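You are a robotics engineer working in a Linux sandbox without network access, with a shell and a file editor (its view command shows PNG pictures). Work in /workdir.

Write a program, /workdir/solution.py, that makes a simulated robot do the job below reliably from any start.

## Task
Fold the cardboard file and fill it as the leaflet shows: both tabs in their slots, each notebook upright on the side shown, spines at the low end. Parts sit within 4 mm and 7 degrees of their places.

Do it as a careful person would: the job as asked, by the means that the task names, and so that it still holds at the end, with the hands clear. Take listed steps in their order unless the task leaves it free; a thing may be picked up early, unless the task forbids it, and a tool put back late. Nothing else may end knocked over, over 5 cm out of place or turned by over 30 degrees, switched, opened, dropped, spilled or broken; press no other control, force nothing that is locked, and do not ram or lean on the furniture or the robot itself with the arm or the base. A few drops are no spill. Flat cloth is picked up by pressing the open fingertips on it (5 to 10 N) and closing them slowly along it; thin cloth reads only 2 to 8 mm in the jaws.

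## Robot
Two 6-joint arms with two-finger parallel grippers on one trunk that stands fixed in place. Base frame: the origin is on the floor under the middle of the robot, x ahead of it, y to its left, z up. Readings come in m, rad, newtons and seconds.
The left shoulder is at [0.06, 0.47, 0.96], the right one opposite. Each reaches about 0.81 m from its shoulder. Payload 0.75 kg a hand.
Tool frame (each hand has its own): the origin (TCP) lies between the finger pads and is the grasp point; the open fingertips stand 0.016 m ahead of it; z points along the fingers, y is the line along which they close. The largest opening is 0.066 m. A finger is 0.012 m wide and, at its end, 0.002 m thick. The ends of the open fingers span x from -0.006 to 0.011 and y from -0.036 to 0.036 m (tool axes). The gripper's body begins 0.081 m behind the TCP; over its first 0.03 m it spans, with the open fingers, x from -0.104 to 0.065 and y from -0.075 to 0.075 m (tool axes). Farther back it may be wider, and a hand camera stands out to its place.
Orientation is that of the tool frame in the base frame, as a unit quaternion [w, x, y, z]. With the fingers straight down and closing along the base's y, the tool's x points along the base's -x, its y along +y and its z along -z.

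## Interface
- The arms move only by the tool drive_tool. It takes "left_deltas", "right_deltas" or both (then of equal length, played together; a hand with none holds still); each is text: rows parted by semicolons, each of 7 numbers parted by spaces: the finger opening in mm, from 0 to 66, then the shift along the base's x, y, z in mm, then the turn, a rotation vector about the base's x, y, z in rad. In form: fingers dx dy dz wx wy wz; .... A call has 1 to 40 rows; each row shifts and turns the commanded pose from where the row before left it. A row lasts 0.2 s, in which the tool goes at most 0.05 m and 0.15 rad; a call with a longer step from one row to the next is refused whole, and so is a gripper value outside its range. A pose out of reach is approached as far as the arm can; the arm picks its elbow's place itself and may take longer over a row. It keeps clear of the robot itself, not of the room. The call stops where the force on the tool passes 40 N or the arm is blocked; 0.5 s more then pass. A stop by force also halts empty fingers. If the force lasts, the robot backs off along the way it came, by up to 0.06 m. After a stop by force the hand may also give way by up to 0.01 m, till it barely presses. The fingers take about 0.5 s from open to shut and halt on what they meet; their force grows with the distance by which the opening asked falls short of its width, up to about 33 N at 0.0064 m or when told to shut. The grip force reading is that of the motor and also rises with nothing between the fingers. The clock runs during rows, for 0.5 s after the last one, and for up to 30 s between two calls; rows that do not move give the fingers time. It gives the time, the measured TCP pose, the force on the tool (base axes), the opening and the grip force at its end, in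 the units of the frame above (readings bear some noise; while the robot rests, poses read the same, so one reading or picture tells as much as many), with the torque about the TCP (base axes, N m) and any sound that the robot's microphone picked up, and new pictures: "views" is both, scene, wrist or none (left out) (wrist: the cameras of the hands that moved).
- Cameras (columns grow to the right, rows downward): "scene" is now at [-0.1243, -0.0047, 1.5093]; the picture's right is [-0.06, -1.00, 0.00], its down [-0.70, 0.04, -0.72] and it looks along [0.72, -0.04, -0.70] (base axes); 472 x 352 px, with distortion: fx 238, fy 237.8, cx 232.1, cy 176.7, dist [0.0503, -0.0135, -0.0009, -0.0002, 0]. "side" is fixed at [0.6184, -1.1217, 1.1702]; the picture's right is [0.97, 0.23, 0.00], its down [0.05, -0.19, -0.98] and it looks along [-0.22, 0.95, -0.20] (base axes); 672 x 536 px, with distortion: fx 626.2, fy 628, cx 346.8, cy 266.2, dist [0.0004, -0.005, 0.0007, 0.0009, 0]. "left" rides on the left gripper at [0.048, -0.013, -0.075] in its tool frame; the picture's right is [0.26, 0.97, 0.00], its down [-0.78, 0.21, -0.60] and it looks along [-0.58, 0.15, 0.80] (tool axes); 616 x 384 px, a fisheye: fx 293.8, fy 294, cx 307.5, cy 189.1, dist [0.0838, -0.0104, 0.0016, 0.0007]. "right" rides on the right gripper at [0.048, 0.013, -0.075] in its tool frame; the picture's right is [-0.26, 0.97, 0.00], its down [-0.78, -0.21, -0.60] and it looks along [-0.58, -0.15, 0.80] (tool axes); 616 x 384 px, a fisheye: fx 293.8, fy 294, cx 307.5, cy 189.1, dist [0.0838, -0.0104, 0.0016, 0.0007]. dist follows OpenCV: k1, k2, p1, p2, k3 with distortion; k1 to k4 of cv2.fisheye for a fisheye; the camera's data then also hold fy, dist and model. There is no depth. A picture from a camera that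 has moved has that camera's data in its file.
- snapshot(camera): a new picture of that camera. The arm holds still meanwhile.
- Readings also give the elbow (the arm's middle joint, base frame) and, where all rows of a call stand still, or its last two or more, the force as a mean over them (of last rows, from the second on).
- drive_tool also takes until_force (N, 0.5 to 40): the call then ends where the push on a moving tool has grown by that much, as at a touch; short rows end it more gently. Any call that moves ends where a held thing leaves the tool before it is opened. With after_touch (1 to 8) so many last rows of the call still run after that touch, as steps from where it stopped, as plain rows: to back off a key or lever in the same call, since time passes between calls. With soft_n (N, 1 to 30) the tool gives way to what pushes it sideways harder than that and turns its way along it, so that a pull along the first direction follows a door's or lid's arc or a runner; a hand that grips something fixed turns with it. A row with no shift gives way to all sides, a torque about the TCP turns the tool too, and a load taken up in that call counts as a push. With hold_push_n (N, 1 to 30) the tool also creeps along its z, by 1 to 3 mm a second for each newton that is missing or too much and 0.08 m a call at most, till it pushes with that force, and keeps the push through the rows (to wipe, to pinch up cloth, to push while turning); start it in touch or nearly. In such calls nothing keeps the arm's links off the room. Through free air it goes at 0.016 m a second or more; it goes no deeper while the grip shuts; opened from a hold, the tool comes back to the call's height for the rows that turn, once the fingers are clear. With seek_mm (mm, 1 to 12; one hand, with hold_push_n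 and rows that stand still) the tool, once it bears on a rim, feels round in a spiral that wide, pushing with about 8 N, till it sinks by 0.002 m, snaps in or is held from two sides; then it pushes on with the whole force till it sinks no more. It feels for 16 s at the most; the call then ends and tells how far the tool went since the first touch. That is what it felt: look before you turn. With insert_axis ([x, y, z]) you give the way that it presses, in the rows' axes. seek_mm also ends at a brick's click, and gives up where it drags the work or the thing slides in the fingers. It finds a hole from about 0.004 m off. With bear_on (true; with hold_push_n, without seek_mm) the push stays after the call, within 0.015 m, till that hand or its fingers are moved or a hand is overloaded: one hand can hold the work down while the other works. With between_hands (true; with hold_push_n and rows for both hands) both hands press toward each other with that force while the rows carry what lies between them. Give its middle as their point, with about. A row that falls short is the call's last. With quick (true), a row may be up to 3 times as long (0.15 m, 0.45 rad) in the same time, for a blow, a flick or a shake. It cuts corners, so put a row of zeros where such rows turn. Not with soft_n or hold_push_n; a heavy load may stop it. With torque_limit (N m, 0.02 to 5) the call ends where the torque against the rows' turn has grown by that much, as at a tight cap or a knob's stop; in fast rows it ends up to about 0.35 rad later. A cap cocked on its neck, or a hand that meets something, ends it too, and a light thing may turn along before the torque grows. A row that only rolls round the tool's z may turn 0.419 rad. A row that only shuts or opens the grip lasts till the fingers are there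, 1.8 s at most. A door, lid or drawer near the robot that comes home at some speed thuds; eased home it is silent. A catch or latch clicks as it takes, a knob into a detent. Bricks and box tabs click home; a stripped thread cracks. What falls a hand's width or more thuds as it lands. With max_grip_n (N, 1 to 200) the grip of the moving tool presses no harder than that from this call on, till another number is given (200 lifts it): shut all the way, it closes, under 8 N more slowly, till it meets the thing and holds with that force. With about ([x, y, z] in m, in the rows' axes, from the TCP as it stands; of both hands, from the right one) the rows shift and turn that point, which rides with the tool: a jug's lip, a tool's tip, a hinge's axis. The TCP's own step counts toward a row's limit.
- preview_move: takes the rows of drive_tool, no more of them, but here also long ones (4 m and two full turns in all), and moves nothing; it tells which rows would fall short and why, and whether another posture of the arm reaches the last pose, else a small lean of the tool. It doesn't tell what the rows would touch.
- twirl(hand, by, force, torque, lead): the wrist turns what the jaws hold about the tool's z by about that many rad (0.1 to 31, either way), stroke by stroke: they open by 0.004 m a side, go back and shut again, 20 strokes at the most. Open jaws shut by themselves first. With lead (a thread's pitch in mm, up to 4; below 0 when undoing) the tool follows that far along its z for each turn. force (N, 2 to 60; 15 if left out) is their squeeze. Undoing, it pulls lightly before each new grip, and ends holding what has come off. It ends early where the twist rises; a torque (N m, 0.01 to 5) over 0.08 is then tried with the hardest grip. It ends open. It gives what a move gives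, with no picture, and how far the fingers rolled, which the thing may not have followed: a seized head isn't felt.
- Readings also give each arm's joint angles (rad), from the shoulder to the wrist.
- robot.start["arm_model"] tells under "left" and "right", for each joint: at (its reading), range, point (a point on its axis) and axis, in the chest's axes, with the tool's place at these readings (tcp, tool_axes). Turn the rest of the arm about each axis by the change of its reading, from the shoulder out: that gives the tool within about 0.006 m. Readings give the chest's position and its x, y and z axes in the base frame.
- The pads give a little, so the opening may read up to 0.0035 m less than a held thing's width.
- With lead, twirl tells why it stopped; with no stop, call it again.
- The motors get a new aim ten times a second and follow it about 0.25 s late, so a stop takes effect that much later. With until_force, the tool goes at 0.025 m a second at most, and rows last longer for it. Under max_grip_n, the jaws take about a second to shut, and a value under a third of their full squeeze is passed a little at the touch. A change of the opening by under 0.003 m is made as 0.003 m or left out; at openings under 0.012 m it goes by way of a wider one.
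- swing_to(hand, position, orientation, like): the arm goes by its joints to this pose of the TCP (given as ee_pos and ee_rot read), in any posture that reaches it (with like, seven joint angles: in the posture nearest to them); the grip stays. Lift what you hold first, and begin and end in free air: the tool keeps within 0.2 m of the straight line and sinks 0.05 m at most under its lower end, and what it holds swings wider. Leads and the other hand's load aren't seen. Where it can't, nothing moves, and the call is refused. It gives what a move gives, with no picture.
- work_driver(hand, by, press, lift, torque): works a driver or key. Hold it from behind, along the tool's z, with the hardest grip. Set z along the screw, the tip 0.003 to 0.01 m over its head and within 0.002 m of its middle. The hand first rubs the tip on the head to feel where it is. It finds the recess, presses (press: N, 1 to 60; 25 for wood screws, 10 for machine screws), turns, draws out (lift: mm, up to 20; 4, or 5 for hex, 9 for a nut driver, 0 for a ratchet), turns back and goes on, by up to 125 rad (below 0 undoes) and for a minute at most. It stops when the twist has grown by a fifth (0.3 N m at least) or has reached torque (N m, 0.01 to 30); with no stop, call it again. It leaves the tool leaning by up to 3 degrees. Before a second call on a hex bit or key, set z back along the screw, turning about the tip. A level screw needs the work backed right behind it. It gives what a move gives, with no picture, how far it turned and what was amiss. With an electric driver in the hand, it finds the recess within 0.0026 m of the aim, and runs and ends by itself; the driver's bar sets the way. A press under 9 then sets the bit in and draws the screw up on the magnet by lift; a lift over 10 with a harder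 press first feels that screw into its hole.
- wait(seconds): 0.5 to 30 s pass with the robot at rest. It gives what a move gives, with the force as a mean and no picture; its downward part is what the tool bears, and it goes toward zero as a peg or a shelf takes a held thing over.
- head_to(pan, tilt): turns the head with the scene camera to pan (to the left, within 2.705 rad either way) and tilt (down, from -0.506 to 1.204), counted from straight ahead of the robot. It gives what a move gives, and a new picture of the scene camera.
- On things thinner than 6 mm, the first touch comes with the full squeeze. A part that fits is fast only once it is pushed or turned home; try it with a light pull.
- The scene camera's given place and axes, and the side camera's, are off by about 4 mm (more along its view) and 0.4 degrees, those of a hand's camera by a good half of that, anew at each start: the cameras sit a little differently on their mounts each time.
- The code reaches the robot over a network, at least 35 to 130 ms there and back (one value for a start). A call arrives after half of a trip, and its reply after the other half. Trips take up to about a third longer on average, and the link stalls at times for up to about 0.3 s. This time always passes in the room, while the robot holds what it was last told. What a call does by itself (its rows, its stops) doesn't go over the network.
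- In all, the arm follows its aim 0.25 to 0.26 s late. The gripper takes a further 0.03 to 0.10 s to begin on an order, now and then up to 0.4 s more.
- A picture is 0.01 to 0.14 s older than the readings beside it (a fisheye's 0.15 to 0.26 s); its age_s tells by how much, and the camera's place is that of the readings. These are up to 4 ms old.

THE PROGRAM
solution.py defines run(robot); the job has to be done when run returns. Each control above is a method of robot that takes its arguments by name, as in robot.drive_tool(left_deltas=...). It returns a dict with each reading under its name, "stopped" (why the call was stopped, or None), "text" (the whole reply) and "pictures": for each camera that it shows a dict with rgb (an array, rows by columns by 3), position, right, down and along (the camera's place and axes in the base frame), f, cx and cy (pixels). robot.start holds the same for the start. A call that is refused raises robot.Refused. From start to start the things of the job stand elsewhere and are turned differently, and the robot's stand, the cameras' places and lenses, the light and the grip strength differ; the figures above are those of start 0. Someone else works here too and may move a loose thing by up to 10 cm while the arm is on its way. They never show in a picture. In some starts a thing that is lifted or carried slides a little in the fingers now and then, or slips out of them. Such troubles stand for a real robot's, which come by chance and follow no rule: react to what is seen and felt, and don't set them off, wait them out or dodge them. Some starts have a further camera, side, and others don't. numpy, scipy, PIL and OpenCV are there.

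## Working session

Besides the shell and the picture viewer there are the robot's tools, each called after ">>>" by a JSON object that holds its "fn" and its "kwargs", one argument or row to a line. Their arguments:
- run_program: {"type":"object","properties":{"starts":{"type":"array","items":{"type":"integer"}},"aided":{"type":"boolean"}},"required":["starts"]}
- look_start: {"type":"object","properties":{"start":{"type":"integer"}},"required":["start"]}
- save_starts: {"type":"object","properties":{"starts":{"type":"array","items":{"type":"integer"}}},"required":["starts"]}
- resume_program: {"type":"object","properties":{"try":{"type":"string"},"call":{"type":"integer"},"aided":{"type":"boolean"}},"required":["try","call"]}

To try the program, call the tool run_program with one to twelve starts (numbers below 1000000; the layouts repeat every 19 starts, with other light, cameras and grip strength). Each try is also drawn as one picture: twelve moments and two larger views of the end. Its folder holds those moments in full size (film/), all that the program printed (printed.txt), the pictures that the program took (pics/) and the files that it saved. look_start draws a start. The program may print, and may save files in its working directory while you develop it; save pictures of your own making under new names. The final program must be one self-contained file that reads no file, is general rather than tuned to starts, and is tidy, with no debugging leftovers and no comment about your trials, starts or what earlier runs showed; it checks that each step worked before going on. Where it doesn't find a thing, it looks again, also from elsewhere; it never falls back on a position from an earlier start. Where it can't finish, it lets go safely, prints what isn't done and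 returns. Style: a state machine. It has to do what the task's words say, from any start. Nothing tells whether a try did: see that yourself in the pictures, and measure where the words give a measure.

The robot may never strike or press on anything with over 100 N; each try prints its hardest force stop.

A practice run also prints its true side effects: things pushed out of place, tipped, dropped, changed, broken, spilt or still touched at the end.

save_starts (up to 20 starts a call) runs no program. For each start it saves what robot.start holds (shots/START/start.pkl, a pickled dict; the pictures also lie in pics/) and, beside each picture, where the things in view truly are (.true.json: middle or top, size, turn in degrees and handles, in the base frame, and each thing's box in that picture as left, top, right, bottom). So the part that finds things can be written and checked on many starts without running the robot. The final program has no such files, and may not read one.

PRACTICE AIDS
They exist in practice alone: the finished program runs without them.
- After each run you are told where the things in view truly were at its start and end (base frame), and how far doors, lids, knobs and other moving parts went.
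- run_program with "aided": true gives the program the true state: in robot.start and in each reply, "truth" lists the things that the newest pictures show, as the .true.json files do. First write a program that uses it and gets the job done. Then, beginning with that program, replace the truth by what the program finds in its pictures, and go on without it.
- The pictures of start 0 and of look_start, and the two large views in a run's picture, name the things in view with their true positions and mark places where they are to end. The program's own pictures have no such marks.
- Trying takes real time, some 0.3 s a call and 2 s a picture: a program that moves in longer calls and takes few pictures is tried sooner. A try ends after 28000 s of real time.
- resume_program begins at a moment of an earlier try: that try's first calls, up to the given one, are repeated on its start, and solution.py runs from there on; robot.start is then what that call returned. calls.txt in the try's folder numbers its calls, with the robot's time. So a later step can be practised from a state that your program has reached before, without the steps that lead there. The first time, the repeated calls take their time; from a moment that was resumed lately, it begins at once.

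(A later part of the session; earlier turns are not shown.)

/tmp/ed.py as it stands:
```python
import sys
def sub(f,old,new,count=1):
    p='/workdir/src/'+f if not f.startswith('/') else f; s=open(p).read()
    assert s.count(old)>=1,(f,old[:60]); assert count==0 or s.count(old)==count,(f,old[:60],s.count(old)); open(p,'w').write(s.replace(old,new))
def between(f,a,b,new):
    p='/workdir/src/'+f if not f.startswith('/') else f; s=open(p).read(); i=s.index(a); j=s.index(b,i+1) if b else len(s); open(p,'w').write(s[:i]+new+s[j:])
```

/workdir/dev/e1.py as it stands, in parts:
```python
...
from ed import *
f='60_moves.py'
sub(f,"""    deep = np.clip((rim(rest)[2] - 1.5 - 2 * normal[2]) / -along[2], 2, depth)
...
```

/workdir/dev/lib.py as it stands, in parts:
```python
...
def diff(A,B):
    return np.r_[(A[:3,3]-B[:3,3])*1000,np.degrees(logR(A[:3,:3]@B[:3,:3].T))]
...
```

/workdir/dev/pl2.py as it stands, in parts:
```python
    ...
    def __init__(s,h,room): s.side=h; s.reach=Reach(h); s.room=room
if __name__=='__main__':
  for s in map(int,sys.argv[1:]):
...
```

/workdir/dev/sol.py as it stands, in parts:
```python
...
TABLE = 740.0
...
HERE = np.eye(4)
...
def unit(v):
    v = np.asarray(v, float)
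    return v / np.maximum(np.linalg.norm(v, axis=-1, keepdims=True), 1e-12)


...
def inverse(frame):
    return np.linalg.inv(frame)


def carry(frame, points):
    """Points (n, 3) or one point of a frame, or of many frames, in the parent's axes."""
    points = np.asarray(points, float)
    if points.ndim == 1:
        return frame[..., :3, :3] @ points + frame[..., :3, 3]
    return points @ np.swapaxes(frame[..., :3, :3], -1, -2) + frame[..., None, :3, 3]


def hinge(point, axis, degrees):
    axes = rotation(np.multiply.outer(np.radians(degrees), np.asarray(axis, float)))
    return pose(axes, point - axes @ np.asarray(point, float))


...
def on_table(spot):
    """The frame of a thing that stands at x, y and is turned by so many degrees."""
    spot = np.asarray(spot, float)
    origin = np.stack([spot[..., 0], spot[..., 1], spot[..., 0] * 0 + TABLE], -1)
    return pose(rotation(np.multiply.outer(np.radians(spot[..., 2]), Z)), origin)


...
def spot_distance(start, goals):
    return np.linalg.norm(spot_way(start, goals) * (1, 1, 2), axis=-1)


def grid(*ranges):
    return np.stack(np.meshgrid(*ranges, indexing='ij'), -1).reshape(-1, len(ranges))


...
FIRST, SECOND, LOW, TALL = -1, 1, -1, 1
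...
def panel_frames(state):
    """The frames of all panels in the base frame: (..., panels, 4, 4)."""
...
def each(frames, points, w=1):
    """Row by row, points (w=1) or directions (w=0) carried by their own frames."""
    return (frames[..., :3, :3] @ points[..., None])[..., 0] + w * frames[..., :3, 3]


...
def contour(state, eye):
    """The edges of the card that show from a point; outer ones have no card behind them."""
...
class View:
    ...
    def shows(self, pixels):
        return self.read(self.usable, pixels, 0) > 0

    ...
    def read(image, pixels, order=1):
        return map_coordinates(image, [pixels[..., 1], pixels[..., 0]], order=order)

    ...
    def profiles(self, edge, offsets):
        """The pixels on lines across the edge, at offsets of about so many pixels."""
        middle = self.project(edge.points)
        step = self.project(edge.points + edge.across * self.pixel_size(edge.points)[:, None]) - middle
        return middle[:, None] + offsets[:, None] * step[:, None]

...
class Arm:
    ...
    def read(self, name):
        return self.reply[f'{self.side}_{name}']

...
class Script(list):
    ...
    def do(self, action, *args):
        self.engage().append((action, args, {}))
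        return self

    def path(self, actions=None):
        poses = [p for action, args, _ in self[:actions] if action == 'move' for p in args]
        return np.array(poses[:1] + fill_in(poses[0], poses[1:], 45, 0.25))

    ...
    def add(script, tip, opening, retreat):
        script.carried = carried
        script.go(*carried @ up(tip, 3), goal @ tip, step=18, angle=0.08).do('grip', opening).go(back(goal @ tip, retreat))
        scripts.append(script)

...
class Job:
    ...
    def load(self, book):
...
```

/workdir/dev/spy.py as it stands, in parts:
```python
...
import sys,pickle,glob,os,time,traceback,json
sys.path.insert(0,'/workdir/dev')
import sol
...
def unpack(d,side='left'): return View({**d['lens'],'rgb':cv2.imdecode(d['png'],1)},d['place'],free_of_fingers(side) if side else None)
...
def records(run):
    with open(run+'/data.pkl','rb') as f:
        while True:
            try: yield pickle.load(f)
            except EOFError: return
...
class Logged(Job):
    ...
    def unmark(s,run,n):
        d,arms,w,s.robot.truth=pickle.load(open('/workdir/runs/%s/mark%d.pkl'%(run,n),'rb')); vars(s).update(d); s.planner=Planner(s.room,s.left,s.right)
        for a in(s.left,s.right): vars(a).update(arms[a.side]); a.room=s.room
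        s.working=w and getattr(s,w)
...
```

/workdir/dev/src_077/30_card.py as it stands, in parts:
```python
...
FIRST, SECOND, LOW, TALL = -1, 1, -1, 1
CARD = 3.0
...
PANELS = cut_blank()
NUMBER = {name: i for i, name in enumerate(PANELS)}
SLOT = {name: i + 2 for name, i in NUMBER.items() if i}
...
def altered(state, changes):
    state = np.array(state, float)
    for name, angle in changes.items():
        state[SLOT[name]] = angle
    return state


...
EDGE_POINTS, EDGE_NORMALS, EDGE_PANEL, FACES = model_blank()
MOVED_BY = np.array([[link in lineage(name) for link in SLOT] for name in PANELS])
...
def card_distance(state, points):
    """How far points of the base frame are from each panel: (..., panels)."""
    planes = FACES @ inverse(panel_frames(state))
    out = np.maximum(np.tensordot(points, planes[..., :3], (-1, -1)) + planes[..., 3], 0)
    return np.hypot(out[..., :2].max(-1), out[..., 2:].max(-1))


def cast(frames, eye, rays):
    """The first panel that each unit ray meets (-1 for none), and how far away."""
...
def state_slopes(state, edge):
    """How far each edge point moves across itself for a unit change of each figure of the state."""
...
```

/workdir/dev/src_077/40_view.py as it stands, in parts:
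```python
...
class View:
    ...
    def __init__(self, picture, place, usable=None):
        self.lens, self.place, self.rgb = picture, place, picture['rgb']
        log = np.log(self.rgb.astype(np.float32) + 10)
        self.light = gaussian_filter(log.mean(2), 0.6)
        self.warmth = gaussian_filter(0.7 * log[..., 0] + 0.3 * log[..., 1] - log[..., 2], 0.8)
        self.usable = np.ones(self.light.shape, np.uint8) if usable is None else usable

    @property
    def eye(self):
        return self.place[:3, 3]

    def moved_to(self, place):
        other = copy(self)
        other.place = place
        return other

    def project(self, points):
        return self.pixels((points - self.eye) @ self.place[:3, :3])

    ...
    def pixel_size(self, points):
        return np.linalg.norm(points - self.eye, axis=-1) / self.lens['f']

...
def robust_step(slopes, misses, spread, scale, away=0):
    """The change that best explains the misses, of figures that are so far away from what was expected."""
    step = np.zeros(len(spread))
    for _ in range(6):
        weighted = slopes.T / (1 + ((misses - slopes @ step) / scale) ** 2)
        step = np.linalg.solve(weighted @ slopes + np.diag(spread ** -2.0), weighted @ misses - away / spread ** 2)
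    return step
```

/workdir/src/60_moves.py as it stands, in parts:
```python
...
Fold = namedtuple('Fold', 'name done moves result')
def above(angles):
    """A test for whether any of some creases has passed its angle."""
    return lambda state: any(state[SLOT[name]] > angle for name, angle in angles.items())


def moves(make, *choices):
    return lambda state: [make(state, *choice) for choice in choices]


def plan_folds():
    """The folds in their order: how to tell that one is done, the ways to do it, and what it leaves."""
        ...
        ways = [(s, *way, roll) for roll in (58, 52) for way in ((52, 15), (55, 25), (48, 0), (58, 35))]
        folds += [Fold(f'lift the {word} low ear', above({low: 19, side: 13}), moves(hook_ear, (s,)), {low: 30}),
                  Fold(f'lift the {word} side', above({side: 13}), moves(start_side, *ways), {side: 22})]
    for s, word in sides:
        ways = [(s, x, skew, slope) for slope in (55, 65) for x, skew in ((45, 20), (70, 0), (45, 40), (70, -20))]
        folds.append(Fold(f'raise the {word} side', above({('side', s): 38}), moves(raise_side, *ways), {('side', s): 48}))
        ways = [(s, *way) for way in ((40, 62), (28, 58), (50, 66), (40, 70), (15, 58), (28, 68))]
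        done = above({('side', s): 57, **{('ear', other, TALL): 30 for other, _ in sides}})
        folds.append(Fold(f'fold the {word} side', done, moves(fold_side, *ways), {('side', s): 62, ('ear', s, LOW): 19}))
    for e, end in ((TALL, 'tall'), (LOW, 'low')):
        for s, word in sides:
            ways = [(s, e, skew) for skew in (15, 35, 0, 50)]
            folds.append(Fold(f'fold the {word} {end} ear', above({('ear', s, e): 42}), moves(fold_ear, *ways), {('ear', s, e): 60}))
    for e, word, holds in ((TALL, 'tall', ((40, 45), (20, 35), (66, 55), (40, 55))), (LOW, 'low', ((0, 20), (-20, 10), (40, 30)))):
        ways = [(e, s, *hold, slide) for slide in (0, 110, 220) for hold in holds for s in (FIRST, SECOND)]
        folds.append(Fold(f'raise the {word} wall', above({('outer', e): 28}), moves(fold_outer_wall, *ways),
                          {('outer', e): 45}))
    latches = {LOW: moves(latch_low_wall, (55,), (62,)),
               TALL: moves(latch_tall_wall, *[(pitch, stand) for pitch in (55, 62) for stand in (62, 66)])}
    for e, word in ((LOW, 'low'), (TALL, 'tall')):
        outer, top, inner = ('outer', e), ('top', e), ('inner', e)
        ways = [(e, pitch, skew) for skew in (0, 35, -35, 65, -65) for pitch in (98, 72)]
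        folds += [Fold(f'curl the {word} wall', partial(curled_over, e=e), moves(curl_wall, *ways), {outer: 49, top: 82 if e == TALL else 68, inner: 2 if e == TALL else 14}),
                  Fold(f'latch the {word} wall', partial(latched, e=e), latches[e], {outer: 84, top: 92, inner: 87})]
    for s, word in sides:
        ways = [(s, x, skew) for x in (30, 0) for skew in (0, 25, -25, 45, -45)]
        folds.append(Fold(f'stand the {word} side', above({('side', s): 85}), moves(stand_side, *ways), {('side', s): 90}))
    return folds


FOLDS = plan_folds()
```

```bash
cd /workdir; cat > dev/ds.py <<'E'
import sys; sys.path.insert(0,'/workdir/dev')
from spy import *
def dataset(kind,runs='0[6-9][0-9]_*'):
    for run in sorted(glob.glob('/workdir/runs/'+runs)):
        if os.path.exists(run+'/data.pkl'):
            for i,(k,d) in enumerate(records(run)):
                if k==kind: yield os.path.basename(run).replace('start','')+':%d'%i,d
def item(tag):
    r,i=tag.split(':'); return list(records('/workdir/runs/'+r.replace('_','_start')))[int(i)][1]
def sheet(ims,cols,sc=1,name='a'):
    ims=[cv2.resize(np.ascontiguousarray(i[...,::-1]),None,fx=sc,fy=sc,interpolation=cv2.INTER_AREA if sc<1 else cv2.INTER_CUBIC) for i in ims]
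    while len(ims)%cols: ims.append(ims[0]*0)
    cv2.imwrite('/workdir/dev/%s.png'%name,np.vstack([np.hstack(ims[i:i+cols]) for i in range(0,len(ims),cols)]))
def label(im,t): im=np.ascontiguousarray(im).copy(); cv2.putText(im,t,(3,18),0,0.6,(255,255,0),2); return im
def dots(im,q,c):
    for x,y in np.round(q).astype(int):
        if 0<=x<im.shape[1] and 0<=y<im.shape[0]: im[y,x]=c
    return im
def grey(a,lo,hi): return np.repeat((np.clip((a-lo)/(hi-lo),0,1)*255).astype(np.uint8)[...,None],3,2)
if __name__=='__main__':
    for kind in ('scene','file','hover','books'):
        c=Counter(t.split(':')[0].split('_')[1] for t,d in dataset(kind)); print(kind,sum(c.values()),dict(c))
    F=list(dataset('file')); rng=np.random.default_rng(1); ims=[]; seen=set()
    for i in rng.permutation(len(F)):
        t,d=F[i]; s=t.split(':')[0].split('_')[1]
        if s not in seen and d['true'][3]>40: seen.add(s); ims.append(label(unpack(d['views'][0],d['side']).rgb,t+' '+d['doing']))
    sheet(ims[:12],3,0.75)
E
python3 dev/ds.py
```

```text
scene 114 {'12': 9, '17': 27, '5': 6, '9': 6, '3': 3, '13': 18, '6': 9, '8': 6, '2': 18, '4': 12}
file 934 {'12': 78, '17': 234, '5': 49, '9': 53, '3': 28, '13': 133, '6': 83, '8': 55, '2': 136, '4': 85}
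hover 875 {'12': 70, '17': 221, '5': 47, '9': 51, '3': 26, '13': 121, '6': 80, '8': 53, '2': 127, '4': 79}
books 12 {'17': 4, '2': 2, '6': 2, '13': 2, '8': 2}
```

View /workdir/dev/a.png

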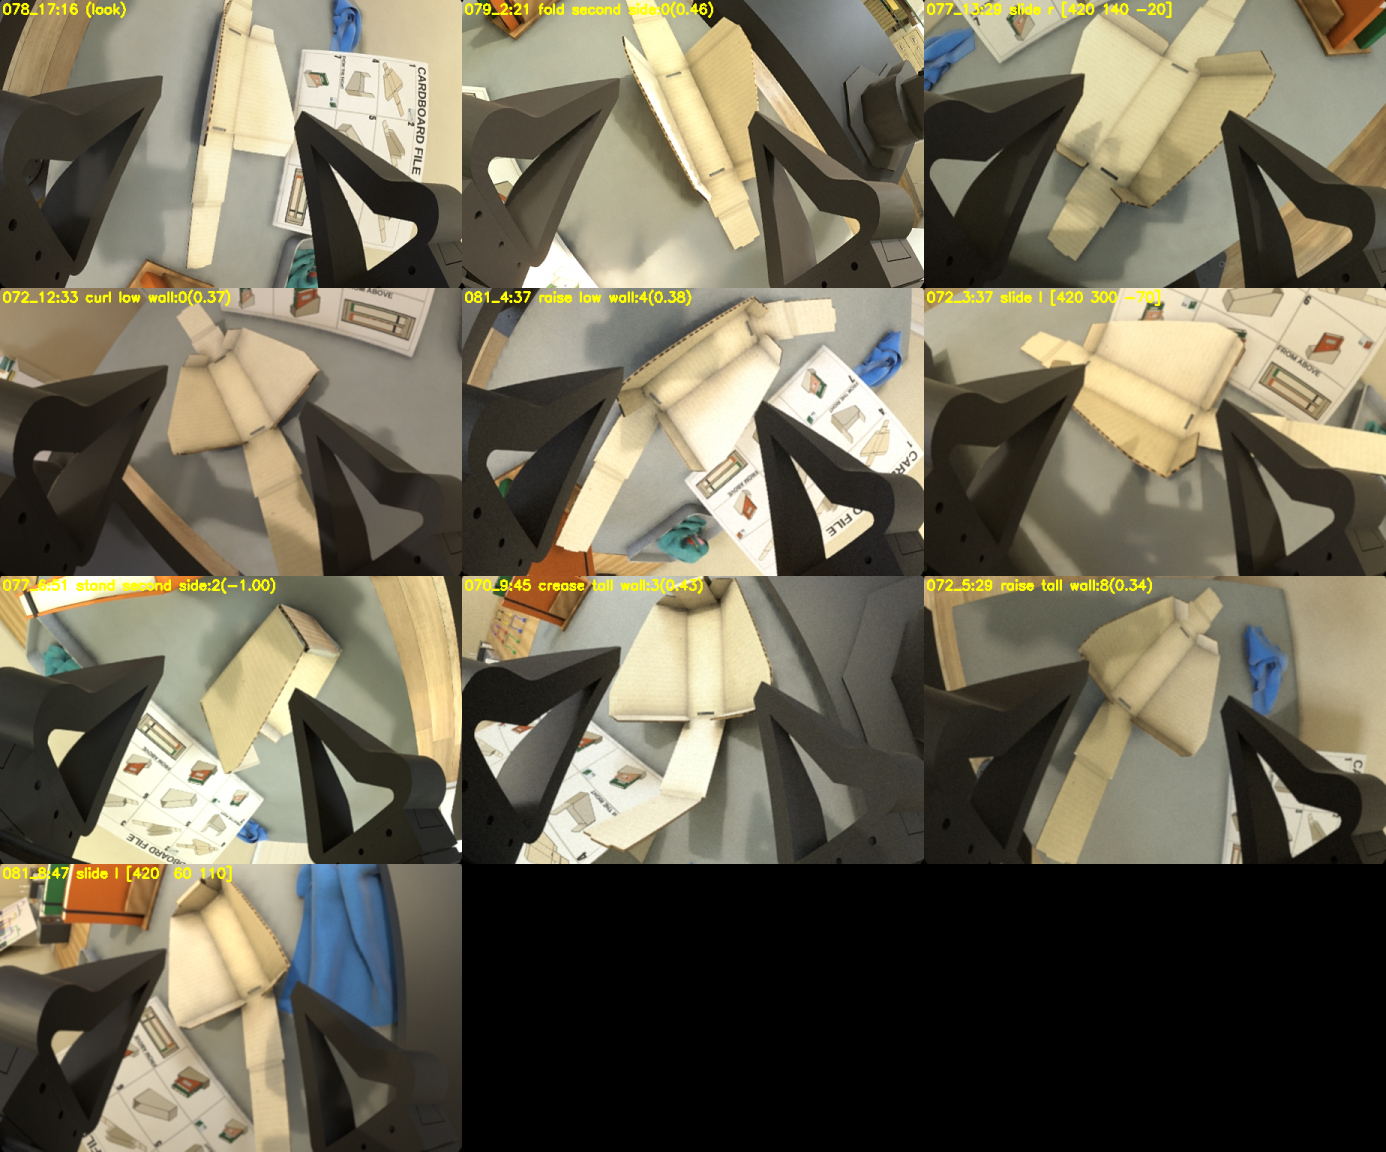

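```bash
cd /workdir; cat > dev/pf.py <<'E'
from ds import *
np.set_printoptions(precision=2)
F=list(dataset('file','08[01]_*')); rng=np.random.default_rng(0); acc={}; T=0
offs=np.arange(-6,6.1,1)
for i in rng.permutation(len(F))[:80]:
    t,d=F[i]; st=d['true']
    for p in d['views']:
        v=unpack(p,d['side']); t0=time.time(); e=contour(st,v.eye); T+=time.time()-t0
        px=v.profiles(e,offs); ok=v.shows(px).all(1); fr=panel_frames(st)[e.panel]
        # which way the cut face looks
        loc=each(inverse(fr),e.points); k=np.linalg.norm(loc[:,None,:2]-EDGE_POINTS[None,:,:2],axis=-1)+1e3*(e.panel[:,None]!=EDGE_PANEL); out=each(fr,EDGE_NORMALS[k.argmin(1)],0)
        facing=(out*unit(v.eye-e.points)).sum(1)
        L,W=v.read(v.light,px),v.read(v.warmth,px)
        for o in (True,False):
            for name,m in (('away',facing<0),('some',(facing>0)&(facing<.5)),('face',facing>.5)):
                m=m&ok&(e.outer==o); acc.setdefault((o,name),[]).append(np.stack([L[m]-L[m][:,:1],W[m]-W[m][:,:1]],1))
print('contour ms',T/160*1000,len(EDGE_POINTS))
for k,a in acc.items():
    a=np.vstack(a); print(k,len(a)); print(' L',np.median(a[:,0],0)); print(' W',np.median(a[:,1],0)); print(' |dL|',np.median(abs(np.diff(a[:,0])),0)); print('  pct L',np.percentile(a[:,0,2]-a[:,0,9],[5,25,50,75,95]),'W',np.percentile(a[:,1,2]-a[:,1,9],[5,25,50,75,95]))
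E
python3 dev/pf.py
```

```text
contour ms 5.791817605495453 910
(True, 'away') 19414
 L [ 0.   -0.   -0.   -0.   -0.01 -0.06 -0.18 -0.28 -0.31 -0.31 -0.3  -0.3  -0.29]
 W [ 0.   -0.   -0.   -0.01 -0.01 -0.03 -0.05 -0.08 -0.1  -0.12 -0.13 -0.13 -0.13]
 |dL| [0.   0.   0.   0.01 0.05 0.11 0.1  0.03 0.01 0.01 0.01 0.01]
  pct L [0.11 0.26 0.3  0.37 0.81] W [-0.17  0.06  0.12  0.17  0.22]
(True, 'some') 13488
 L [ 0.    0.    0.   -0.   -0.02 -0.11 -0.29 -0.37 -0.36 -0.35 -0.34 -0.33 -0.32]
 W [ 0.   -0.   -0.   -0.   -0.01 -0.01 -0.03 -0.07 -0.12 -0.14 -0.15 -0.15 -0.15]
 |dL| [0.   0.   0.01 0.02 0.09 0.16 0.1  0.03 0.02 0.01 0.01 0.01]
  pct L [-0.01  0.28  0.35  0.47  1.01] W [-0.2   0.07  0.14  0.18  0.29]
(True, 'face') 7848
 L [ 0.    0.    0.   -0.02 -0.13 -0.31 -0.37 -0.4  -0.43 -0.41 -0.4  -0.38 -0.36]
 W [ 0.   -0.   -0.    0.01  0.03  0.05  0.01 -0.06 -0.13 -0.19 -0.21 -0.21 -0.21]
 |dL| [0.01 0.01 0.03 0.12 0.13 0.12 0.11 0.06 0.02 0.01 0.01 0.01]
  pct L [-0.24  0.16  0.41  0.92  1.39] W [-0.16  0.06  0.18  0.25  0.34]
(False, 'away') 22545
 L [ 0.   -0.01 -0.03 -0.06 -0.09 -0.1  -0.09 -0.06 -0.03  0.    0.02  0.04  0.05]
 W [ 0.    0.    0.    0.    0.    0.   -0.   -0.01 -0.01 -0.02 -0.02 -0.02 -0.02]
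 |dL| [0.02 0.02 0.02 0.03 0.04 0.05 0.04 0.03 0.03 0.02 0.02 0.02]
  pct L [-0.36 -0.15 -0.02  0.1   0.34] W [-0.1  -0.03  0.02  0.07  0.13]
(False, 'some') 1468
 L [ 0.    0.    0.   -0.01 -0.05 -0.07 -0.05 -0.01  0.03  0.05  0.06  0.07  0.09]
 W [0.   0.   0.   0.01 0.03 0.04 0.03 0.03 0.01 0.01 0.01 0.01 0.  ]
 |dL| [0.02 0.02 0.02 0.05 0.09 0.15 0.11 0.04 0.02 0.01 0.01 0.01]
  pct L [-0.72 -0.34 -0.08  0.21  0.71] W [-0.27 -0.07  0.03  0.11  0.19]
(False, 'face') 1525
 L [ 0.    0.01  0.02  0.01 -0.01  0.05  0.16  0.22  0.24  0.24  0.23  0.24  0.23]
 W [ 0.    0.02  0.04  0.07  0.09  0.09  0.05  0.01 -0.01 -0.02 -0.02 -0.02 -0.02]
 |dL| [0.02 0.04 0.09 0.09 0.12 0.14 0.07 0.02 0.01 0.01 0.01 0.01]
  pct L [-0.9  -0.54 -0.23  0.06  0.61] W [-0.24 -0.03  0.08  0.17  0.27]
```

```bash
cd /workdir; cp -r src dev/src_081; cat > dev/e.py <<'E'
import sys; sys.path.insert(0,'/workdir/dev')
from ed import *
f='30_card.py'
between(f,"Contour = namedtuple","def state_slopes",'''FREE_EDGE = (card_distance(np.zeros(15), EDGE_POINTS + TABLE * Z) < 0.5).sum(1) == 1


class Contour(namedtuple('Contour', 'points across rim panel outer')):
    """Points round the faces that show; rim is the width of the cut beside them, outer ones have no card behind."""

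    def only(self, which):
        return Contour(*[part[which] for part in self])


def contour(state, eye):
    frames = panel_frames(state)
    own = frames[EDGE_PANEL]
    points, out, face = each(own, EDGE_POINTS), each(own, EDGE_NORMALS, 0), own[:, :3, 2]
    face = face * np.sign((face * (eye - points)).sum(1))[:, None]
    across = unit(np.cross(np.cross(face, out), points - eye))
    across *= np.sign((across * out).sum(1))[:, None]
    points, rim = points + CARD / 2 * face, CARD * np.maximum(-(across * face).sum(1), 0)
    far = np.linalg.norm(points - eye, axis=1)
    _, depth = cast(frames, eye, unit(points - 0.3 * across - eye))
    behind, depth_behind = cast(frames, eye, unit(points + (rim[:, None] + 3) * across - eye))
    inner = FREE_EDGE & (behind != EDGE_PANEL) & (depth_behind > far + 6)
    return Contour(points, across, rim, EDGE_PANEL, behind < 0).only((depth > far - 5) & ((behind < 0) | inner))


''')
f='40_view.py'
between(f,"    def profiles(","    def camera_slopes",'''    def profiles(self, edge, offsets):
        """The pixels on lines across the edge, at offsets of about so many pixels."""
        middle = self.project(edge.points)
        step = self.project(edge.points + edge.across * self.pixel_size(edge.points)[:, None]) - middle
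        return middle[:, None] + offsets[..., None] * step[:, None]

    @staticmethod
    def strength(light, warmth, outer):
        """How much drops in light and warmth look like an edge of the card, from 0 to 1."""
        drop = np.where(outer, np.maximum(light + 1.5 * warmth, 0.5 * abs(light) + np.minimum(warmth, 0)), abs(light))
        return np.tanh(np.maximum(drop, 0) / 0.25)

    def evidence(self, edge, frames, width):
        """For each frame that may carry an outline, what speaks for each of its points within a width."""
        inside, outside = (self.project(carry(frames, edge.points + k * width * edge.across)) for k in (-1, 1))
        light, warmth = (self.read(image, inside) - self.read(image, outside) for image in (self.light, self.warmth))
        return (self.strength(light, warmth, edge.outer) - 0.4) * np.where(edge.outer, 1, 0.5) * self.shows(inside) * self.shows(outside)

    def find_edges(self, edge, reach):
        """How many pixels farther out the picture has each edge point, and how strongly (nan if out of sight)."""
        offsets = np.arange(-reach - 1.25, reach + 1.26, 0.25)
        pixels = self.profiles(edge, offsets)
        lines = (self.read(self.light, pixels),
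                 self.read(self.warmth, self.profiles(edge, offsets + (edge.rim / self.pixel_size(edge.points))[:, None])))
        strength = self.strength(*[line[:, :-10] - line[:, 10:] for line in lines], edge.outer[:, None])
        best = (strength * (1 - 0.15 * (offsets[5:-5] / reach) ** 2)).argmax(1)
        peak = strength[np.arange(len(best)), best] * (best > 0) * (best < strength.shape[1] - 1)
        return offsets[5:-5][best], np.where(self.shows(pixels).all(1), peak, np.nan)

''')
open('/workdir/src/45_fit.py','w').write('''

# -------------------------------------------------------- finding the file

def support(views, state):
    """For each panel, how many of its edge points the pictures should show, and how many of them they do."""
    counts = np.zeros((2, len(PANELS)))
    for view in views:
        edge = contour(state, view.eye)
        peaks = view.find_edges(edge, 2.5)[1]
        weights = np.where(edge.outer, 1, 0.5) * np.isfinite(peaks)
        counts += [np.bincount(edge.panel, w, len(PANELS)) for w in (weights, weights * np.clip(np.nan_to_num(peaks) / 0.5, 0, 1))]
    return counts


def likely_spots(views, state, reach, turn, count):
    """The states with the file moved to where its outline fits best."""
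    offsets = np.arange(-reach, reach + 1, 8)
    spots = state[:3] + grid(offsets, offsets, np.arange(-turn, turn + 1, 3))
    edges = [contour(state, view.eye) for view in views]
    for width, sparse, kept in ((7, 5, 150), (4, 2, 0)):
        merit = np.zeros(len(spots))
        for view, edge in zip(views, edges):
            edge = edge.only(np.flatnonzero(edge.outer)[::sparse])
            merit += np.concatenate([view.evidence(edge, on_table(some) @ inverse(on_table(state[:3])), width).sum(1)
                                     for some in np.array_split(spots, 1 + len(spots) // 3000)])
        spots = spots[np.argsort(-merit)]
        if kept:
            spots = (spots[:kept, None] + grid((-2, 2), (-2, 2), (-1, 0, 1))).reshape(-1, 3)
    found = []
    while len(found) < count and len(spots):
        found.append(np.r_[spots[0], state[3:]])
        spots = spots[spot_distance(spots, spots[0]) > 20]
    return found


def bent(state, name, angle):
    """The state with one crease at an angle; the two at the top of a wall count as one."""
    if name[0] != 'top':
        return altered(state, {name: angle})
    top = min(0.9 * angle, 85)
    return altered(state, {name: top, ('inner', name[1]): angle - top})


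def search_crease(views, state, name, likely):
    """Turn one crease to where the pictures bear its panels out best, with a liking for some angles."""
    panel, hanging = PANELS[name], MOVED_BY[:, SLOT[name] - 3]
    own = hanging if name[0] == 'top' else np.arange(len(PANELS)) == NUMBER[name]
    fine, angles, merits = np.arange(-10, 10, 4 if name[0] == 'ear' else 1), [], []
    for angle in range(5, 180 if name[0] == 'top' else 90, 20):
        trial, merit = bent(state, name, angle), np.zeros((len(fine), len(PANELS)))
        parent = panel_frames(trial)[NUMBER[panel.parent]]
        turns = parent @ hinge(panel.point, panel.axis, fine) @ inverse(parent)
        for view in views:
            edge = contour(trial, view.eye)
            for part, frames in ((edge.only(hanging[edge.panel]), turns), (edge.only(~hanging[edge.panel]), HERE)):
                merit += view.evidence(part, frames, 3) @ np.eye(len(PANELS))[part.panel]
        angles.extend(angle + fine)
        merits.extend(merit[:, own | ~hanging].sum(1) + np.maximum(merit[:, hanging & ~own].sum(1), 0))
    strange = np.minimum(abs(np.subtract.outer(angles, likely)).min(1) / 20, 1)
    return angles[np.argmax(merits - STRANGE * strange)]


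STRANGE = 6


def refine(views, state, spread, reaches=(6, 4, 3, 3)):
    """Draw the outline onto the edges in the pictures. Gives the state and how doubtful each figure of it stays."""
    start = state
    for reach in reaches:
        slopes, misses = [], []
        for view in views:
            edge = contour(state, view.eye)
            miss, peaks = view.find_edges(edge, reach)
            weights = np.where(peaks > 0.25, np.where(edge.outer, 1, 0.6), 0)
            slopes.append(state_slopes(state, edge) * (weights / view.pixel_size(edge.points))[:, None])
            misses.append(miss * weights)
        slopes = np.vstack(slopes) / 2
        state = state + robust_step(slopes, np.concatenate(misses) / 2, spread, max(0.5, reach / 6), state - start)
    return state, np.sqrt(np.diag(np.linalg.inv(slopes.T @ slopes + np.diag(spread ** -2.0))))


LOOSE = np.array([6, 6, 3] + [6] * 12)


def fit_file(views, guesses, reach, turn):
    """The state that the pictures show, how doubtful its figures are, and the share of its outline that they bear out."""
    def crease(state, name):
        return state[SLOT[name]] + (state[SLOT['inner', name[1]]] if name[0] == 'top' else 0)

    def merit(state):
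        shown, found = support(views, state).sum(1)
        return found - 0.55 * shown

    starts = [refine(views, start, LOOSE)[0] for guess in guesses for start in likely_spots(views, guess, reach, turn, 2)]
    state = max(starts, key=merit)
    for name in [name for name in SLOT if name[0] != 'inner']:
        angle = search_crease(views, state, name, [crease(guess, name) for guess in guesses])
        if abs(angle - crease(state, name)) > 4:
            state = refine(views, bent(state, name, angle), LOOSE, (4, 3))[0]
    state, doubt = refine(views, state, LOOSE, (3, 3))
    shown, found = support(views, state).sum(1)
    return state, doubt, found / max(shown, 100)
''')
E
python3 dev/e.py && python3 dev/build.py && cat > dev/tf.py <<'E'
from ds import *
from multiprocessing import Pool
def canon(st):
    st=st.copy()
    for e in (LOW,TALL): st[SLOT['top',e]]+=st[SLOT['inner',e]]; st[SLOT['inner',e]]=0
    return st
def diff(a,b): d=canon(a)-canon(b); d[2]=(d[2]+180)%360-180; return d
def one(x):
    t,d=x; views=[unpack(p,d['side']) for p in d['views']]; t0=time.time(); ex=d['expected']; be=np.r_[ex[:3],d['before'][3:]]
    guesses=[ex] if abs(ex-be).max()<1 else [ex,be]
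    st,doubt,q=fit_file(views,guesses,24,9); wide=0
    if q<QW: st,doubt,q=fit_file(views,guesses,160,60); wide=1
    sh,fo=support(views,d['true']).sum(1)
    return t,d['doing'],st,d['true'],doubt,q,wide,time.time()-t0,fo/max(sh,1)
QW=0.75
TOL=np.array([4,4,1.5,4,12,12,4,12,12,4,6,9,6,10,9])
if __name__=='__main__':
    F=list(dataset('file',sys.argv[1]))[::int(sys.argv[2])]
    R=Pool(2).map(one,F,1); pickle.dump(R,open('/tmp/R.pkl','wb')); D=np.array([diff(r[2],r[3]) for r in R]); bad=(abs(D)>TOL).any(1)
    print(len(R),'bad',bad.sum(),'wide',sum(r[6] for r in R),'time %.1f'%np.mean([r[7] for r in R])); print([''.join(str(k)[:3] for k in n) for n in SLOT])
    print('med',np.median(D,0)); print('p90',np.percentile(abs(D),90,axis=0)); print('q',np.percentile([r[5] for r in R],[0,2,10,50,90])*100)
    for r,d,b in list(zip(R,D,bad)):
        if b and int(sys.argv[3] if len(sys.argv)>3 else 1): print(r[0],r[1][:22],'q %.2f/%.2f w%d'%(r[5],r[8],r[6]),' '.join('%s:%.0f/%.0f(%.1f)'%((['x','y','a']+[k for n in SLOT for k in AB if AB[k]==n])[i],canon(r[2])[i],canon(r[3])[i],r[4][i]) for i in np.flatnonzero(abs(d)>TOL)[:5]))
E
OMP_NUM_THREADS=1 python3 dev/tf.py '08[01]_*' 2
```

```text
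97 bad 17 wide 3 time 3.0
['sid-1', 'ear-1-1', 'ear-11', 'sid1', 'ear1-1', 'ear11', 'out1', 'top1', 'inn1', 'out-1', 'top-1', 'inn-1']
med [-0.5  0.  -0.  -0.3 -0.8  0.3 -0.   0.1  0.7 -0.1  0.2  0.  -0.4  0.6  0. ]
p90 [1.3 1.  0.2 1.4 3.9 4.4 1.1 4.2 4.4 0.9 2.1 0.  2.1 4.3 0. ]
q [87.2 88.1 92.9 98.3 99.8]
080_13:43 raise tall wall:16(0.3 q 0.99/0.99 w0 fsle:5/64(2.0)
080_13:47 curl low wall:5(0.34) q 0.99/0.99 w0 fsle:11/64(2.0)
080_13:59 stand second side:6(0. q 0.87/0.97 w0 sste:73/89(1.5) twt:56/180(3.9)
080_17:41 slide l [400 180 100] q 0.96/0.98 w0 low:80/53(0.9) lwt:175/138(4.5)
080_17:57 latch tall wall:0(0.30 q 0.99/0.99 w0 fste:71/84(1.3)
080_17:61 stand second side:0(0. q 0.88/0.98 w0 twt:88/180(3.6)
080_2:43 slide l [420 260 -60] q 0.96/0.91 w0 twt:5/-2(4.4)
080_2:47 latch low wall:1(0.41) q 0.94/0.95 w1 low:99/45(1.7) lwt:173/128(4.5)
080_4:17 fold first side:1(0.47 q 0.92/1.00 w0 fs:60/65(0.2)
080_4:25 fold second tall ear:2 q 0.98/0.99 w0 fste:4/63(1.7)
080_4:37 slide l [ 360  120 -13 q 0.98/0.95 w0 lwt:187/76(3.5)
081_17:23 fold first tall ear:0( q 0.96/0.95 w0 sste:15/0(2.9)
081_17:39 latch low wall:0(0.35) q 0.96/0.96 w0 ssle:68/87(4.6)
081_2:41 latch low wall:0(0.47) q 0.90/0.90 w0 fsle:64/87(2.7) ssle:58/87(2.2)
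081_4:41 latch low wall:0(0.32) q 0.95/0.95 w0 ssle:74/87(4.2)
081_8:45 latch low wall:2(0.41) q 0.88/0.89 w0 ssle:63/87(2.0)
081_8:53 stand first side:2(0.3 q 0.97/0.96 w0 lwt:41/179(3.4)
```

```bash
cd /workdir; cat > dev/vf.py <<'E'
from ds import *
R={r[0]:r for r in pickle.load(open('/tmp/R.pkl','rb'))}; ims=[]
for t in sys.argv[1:]:
    d=item(t)
    for p in d['views']:
        v=unpack(p,d['side']); q=v.project(contour(d['true'],v.eye).points); c=np.clip(np.median(q,0).astype(int)-130,0,(356,124)); im=cv2.resize(v.rgb[c[1]:c[1]+260,c[0]:c[0]+260],None,fx=1.4,fy=1.4,interpolation=cv2.INTER_CUBIC)
        for st,col in((d['true'],(0,200,0)),(R[t][2],(255,0,0))):
            for x,y in (v.project(contour(st,v.eye).points)-c+.5)*1.4-.5: cv2.circle(im,(int(round(x)),int(round(y))),1,col,-1)
        ims.append(label(im,t))
sheet(ims,4)
E
python3 dev/vf.py 080_13:43 080_13:59 080_17:41 080_2:47 080_4:25 080_4:17
```

```text
(no output)
```

View /workdir/dev/a.png

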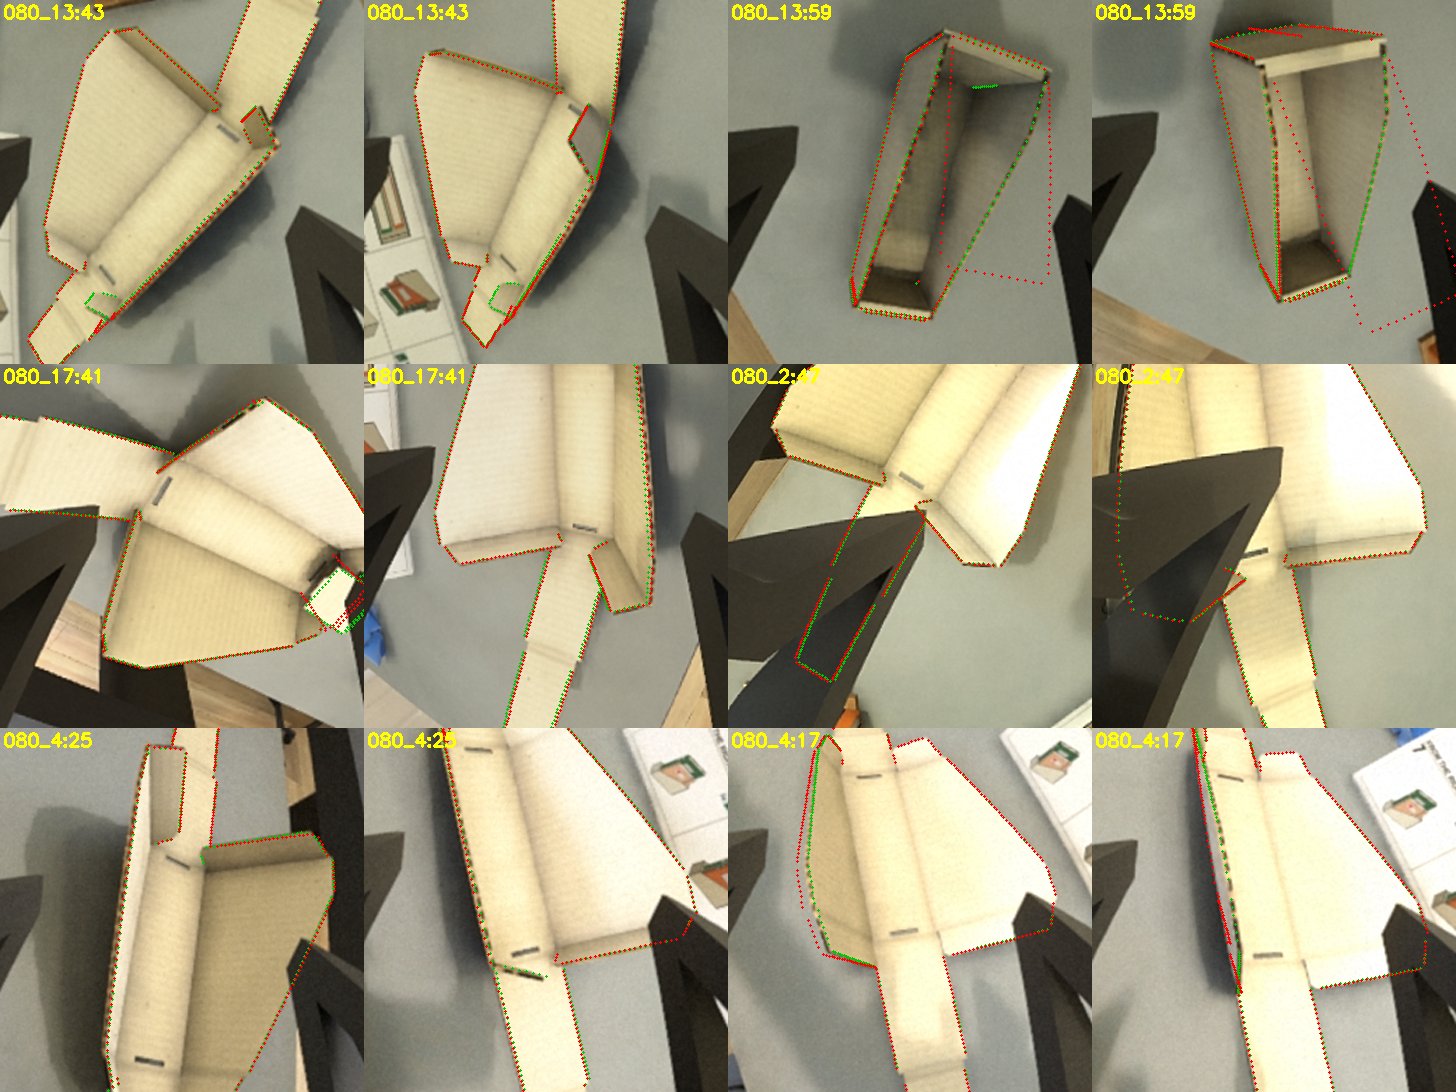

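```bash
cd /workdir; cat > dev/pf.py <<'E'
from ds import *
np.set_printoptions(precision=2)
F=list(dataset('file')); rng=np.random.default_rng(0); acc={}
for i in rng.permutation(len(F))[:200]:
    t,d=F[i]; st=d['true']
    for p in d['views']:
        v=unpack(p,d['side']); e=contour(st,v.eye); e=e.only(e.outer)
        px=v.profiles(e,np.array([-4.,7,15,30])); ok=v.shows(px).all(1)
        if ok.sum()<30: continue
        px=px[ok]; W=v.read(v.warmth,px); L=v.read(v.light,px); w0=np.median(W[:,2:]); l0=np.median(L[:,2:]); mx=v.read(v.rgb.max(2),px,0)
        acc.setdefault(t.split(':')[0].split('_')[1],[]).append(np.c_[W[:,0]-w0,W[:,1]-w0,L[:,0]-l0,L[:,1]-l0,mx[:,0]>=250])
for k,a in acc.items():
    a=np.vstack(a); c=a[:,4]>0; f=lambda w,l:w+0.1*np.clip(l,-1,1)
    print(k,len(a),'in',np.percentile(a[~c,0],[2,10,50]),'clip %.2f'%c.mean(),np.percentile(a[c,0],[10,50]) if c.any() else '','out',np.percentile(a[:,1],[50,75,90]),'| in',np.percentile(f(a[:,0],a[:,2]),[2,10,50]),'out',np.percentile(f(a[:,1],a[:,3]),[50,75,90]))
E
python3 dev/pf.py
```

```text
17 17666 in [-0.01  0.06  0.15] clip 0.11 [0.01 0.09] out [-0.    0.02  0.07] | in [0.01 0.08 0.16] out [-0.    0.01  0.04]
13 11411 in [0.07 0.11 0.17] clip 0.02 [0.11 0.13] out [-0.    0.02  0.11] | in [0.06 0.13 0.19] out [-0.    0.01  0.06]
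2 9797 in [-0.02  0.06  0.18] clip 0.37 [-0.16  0.07] out [0.   0.03 0.1 ] | in [-0.13 -0.03  0.16] out [-0.    0.02  0.07]
8 4916 in [0.01 0.06 0.18] clip 0.22 [0.02 0.11] out [-0.    0.03  0.16] | in [-0.01  0.08  0.2 ] out [-0.01  0.02  0.14]
9 4261 in [-0.01  0.01  0.13] clip 0.26 [-0.07  0.02] out [0.   0.04 0.13] | in [-0.04  0.01  0.12] out [-0.    0.01  0.07]
4 8249 in [-0.01  0.04  0.18] clip 0.47 [-0.02  0.06] out [0.   0.02 0.07] | in [-0.02  0.03  0.14] out [-0.    0.01  0.05]
6 5697 in [0.05 0.1  0.21] clip 0.43 [-0.01  0.11] out [0.01 0.05 0.13] | in [-0.07  0.08  0.19] out [-0.    0.03  0.11]
12 8114 in [-0.01  0.12  0.18] clip 0.00 [0.13 0.14] out [0.   0.02 0.13] | in [-0.01  0.15  0.21] out [-0.    0.01  0.08]
5 4872 in [0.05 0.09 0.18] clip 0.00 [0.06 0.07] out [-0.    0.02  0.05] | in [0.08 0.12 0.21] out [-0.01  0.01  0.03]
3 3186 in [0.03 0.1  0.17] clip 0.13 [0.06 0.12] out [-0.    0.02  0.09] | in [-0.    0.12  0.19] out [-0.    0.01  0.07]
```

```bash
cd /workdir; cat > dev/e.py <<'E'
import sys; sys.path.insert(0,'/workdir/dev')
from ed import *
f='40_view.py'
sub(f,"""        self.usable = np.ones(self.light.shape, np.uint8) if usable is None else usable
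""","""        self.usable = np.ones(self.light.shape, np.uint8) if usable is None else usable
        self.card = np.ones_like(self.light)

    def tell_card(self, middle):
        \"\"\"Map what may be card: it is warmer than the table round some point, or too bright to tell.\"\"\"
        pixels = self.project(np.insert(middle + grid(*[np.arange(-300, 301, 10)] * 2), 2, TABLE, 1))
        warmth = self.read(self.warmth, pixels[self.shows(pixels)])
        if len(warmth):
            self.card = np.clip((self.warmth - np.percentile(warmth, 35) - 0.02) / 0.05, self.rgb.max(2) > 247, 1)
        return self
""")
sub(f,"""        return (self.strength(light, warmth, edge.outer) - 0.4) * np.where(edge.outer, 1, 0.5) * self.shows(inside) * self.shows(outside)
""","""        merit = (self.strength(light, warmth, edge.outer) + 0.2) * self.read(self.card, inside, 0) - 0.6
        return merit * np.where(edge.outer, 1, 0.5) * self.shows(inside) * self.shows(outside)
""")
sub(f,"""edge.outer[:, None])
        best""","""edge.outer[:, None])
        strength *= 0.2 + 0.8 * self.read(self.card, self.profiles(edge, offsets[5:-5] - 2.5), 0)
        best""")
f='45_fit.py'
sub(f,"""    strange = np.minimum(abs(np.subtract.outer(angles, likely)).min(1) / 20, 1)
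    return angles[np.argmax(merits - STRANGE * strange)]""","""    strange = np.minimum(abs(np.subtract.outer(angles, likely)).min(1) / 20, 4 if name[0] == 'ear' else 2)
    return angles[np.argmax(merits - STRANGE * strange)]""")
between(f,"    def merit(state):","    state, doubt = refine","""    def merit(state):
        shown, found = support(views, state).sum(1)
        strange = sum(min(min(abs(crease(state, name) - crease(guess, name)) for guess in guesses) / 20, 3) for name in creases)
        return found - 0.7 * shown - STRANGE2 * strange

    creases = [name for name in SLOT if name[0] != 'inner']
    starts = [refine(views, start, LOOSE)[0] for guess in guesses for start in likely_spots(views, guess, reach, turn, 2)]
    state = max(starts, key=merit)
    for name in creases:
        likely = [crease(guess, name) for guess in guesses]
        shown, found = support(views, state)[:, MOVED_BY[:, SLOT[name] - 3]].sum(1)
        if np.ptp(likely) > 4 or found < 0.85 * shown:
            angle = search_crease(views, state, name, likely)
            if abs(angle - crease(state, name)) > 3:
                state = max(state, refine(views, bent(state, name, angle), LOOSE, (4, 3))[0], key=merit)
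""")
sub(f,"STRANGE = 6","STRANGE, STRANGE2 = 6, 2")
sub('/workdir/dev/tf.py',"views=[unpack(p,d['side']) for p in d['views']]; t0=time.time(); ex=d['expected'];","""views=[unpack(p,d['side']).tell_card(d['expected'][:2]) for p in d['views']]; t0=time.time(); ex=d['expected']
    for f in FOLDS:
        if d['doing'].startswith(f.name.replace('the ','')) and t>'078': ex=altered(ex,f.result)
   """)
f='60_moves.py'
between(f,"    for e, word, holds in ((TALL, 'tall', ((40, 45)","FOLDS = plan_folds()","""    for e, word, holds in ((TALL, 'tall', ((40, 45), (20, 35), (66, 55), (40, 55))), (LOW, 'low', ((0, 20), (-20, 10), (40, 30)))):
        ways = [(e, s, *hold, slide) for slide in (0, 110, 220) for hold in holds for s in (FIRST, SECOND)]
        folds.append(Fold(f'raise the {word} wall', above({('outer', e): 28}), moves(fold_outer_wall, *ways),
                          {('outer', e): 35 if e == TALL else 47}))
    latches = {LOW: moves(latch_low_wall, (55,), (62,)),
               TALL: moves(latch_tall_wall, *[(pitch, stand) for pitch in (55, 62) for stand in (62, 66)])}
    for e, word, curled in ((LOW, 'low', (53, 68, 14)), (TALL, 'tall', (45, 84, 2))):
        strip = ('outer', e), ('top', e), ('inner', e)
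        ways = [(e, pitch, skew) for skew in (0, 35, -35, 65, -65) for pitch in (98, 72)]
        shut = {**dict(zip(strip, (86, 89, 90))), **{('ear', s, e): 86 for s, _ in sides}}
        folds += [Fold(f'curl the {word} wall', partial(curled_over, e=e), moves(curl_wall, *ways), dict(zip(strip, curled))),
                  Fold(f'latch the {word} wall', partial(latched, e=e), latches[e], shut)]
    for s, word in sides:
        ways = [(s, x, skew) for x in (30, 0) for skew in (0, 25, -25, 45, -45)]
        folds.append(Fold(f'stand the {word} side', above({('side', s): 85}), moves(stand_side, *ways),
                          {('side', s): 90, ('outer', LOW): 90, ('outer', TALL): 90}))
    return folds


""")
sub(f,"{('side', s): 62, ('ear', s, LOW): 19}","{('side', s): 64, ('ear', s, LOW): 17}")
sub(f,"{('ear', s, e): 60}","{('ear', s, e): 63}")
E
python3 dev/e.py && python3 dev/build.py && OMP_NUM_THREADS=1 python3 dev/tf.py '08[01]_*' 1
```

```text
194 bad 13 wide 6 time 2.7
['sid-1', 'ear-1-1', 'ear-11', 'sid1', 'ear1-1', 'ear11', 'out1', 'top1', 'inn1', 'out-1', 'top-1', 'inn-1']
med [-0.5  0.  -0.  -0.2 -0.5  0.1 -0.2 -0.1  0.5 -0.1  0.4  0.  -0.4  1.   0. ]
p90 [1.3 0.9 0.2 1.4 3.3 4.3 1.1 3.8 3.9 1.  2.  0.  1.9 3.8 0. ]
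q [12.  84.1 90.  97.3 99.7]
080_13:59 stand second side:6(0. q 0.98/0.97 w0 low:97/90(0.5)
080_17:41 slide l [400 180 100] q 0.94/0.97 w0 low:81/53(1.1) lwt:176/138(4.5)
080_17:51 latch low wall:1(0.23) q 0.84/0.81 w0 ssle:72/86(2.1)
080_17:59 stand first side:0(0.4 q 0.97/0.94 w0 fste:66/89(1.5)
080_17:61 stand second side:0(0. q 0.85/0.85 w0 y:221/216(0.3) low:83/90(0.4)
080_2:37 raise low wall:4(0.50) q 0.90/0.92 w0 fsle:25/56(3.2) ssle:27/51(4.9)
080_2:43 slide l [420 260 -60] q 0.96/0.91 w0 twt:5/-2(4.4)
080_2:47 latch low wall:1(0.41) q 0.95/0.95 w1 fsle:86/54(5.8) ssle:78/53(4.7) low:87/45(3.1) lwt:184/128(4.5)
080_4:35 latch low wall:0(0.38) q 0.12/0.55 w1 x:219/529(5.1) y:65/263(5.6) a:-117/-90(1.9) fs:66/52(3.3) fsle:86/53(6.0)
080_4:41 latch low wall:0(0.53) q 0.84/0.89 w0 low:87/44(0.7) lwt:166/106(4.3)
080_4:43 latch low wall:1(0.48) q 0.89/0.88 w0 fsle:32/58(5.6)
081_8:7 lift first low ear:0(0 q 1.00/1.00 w0 twt:7/0(4.5)
081_8:55 stand second side:0(0. q 0.81/0.80 w0 twt:173/180(5.8)
```

```bash
cd /workdir; python3 dev/vf.py 080_13:59 080_17:61 080_17:59 081_8:55 080_4:41 080_17:51
```

```text
(no output)
```

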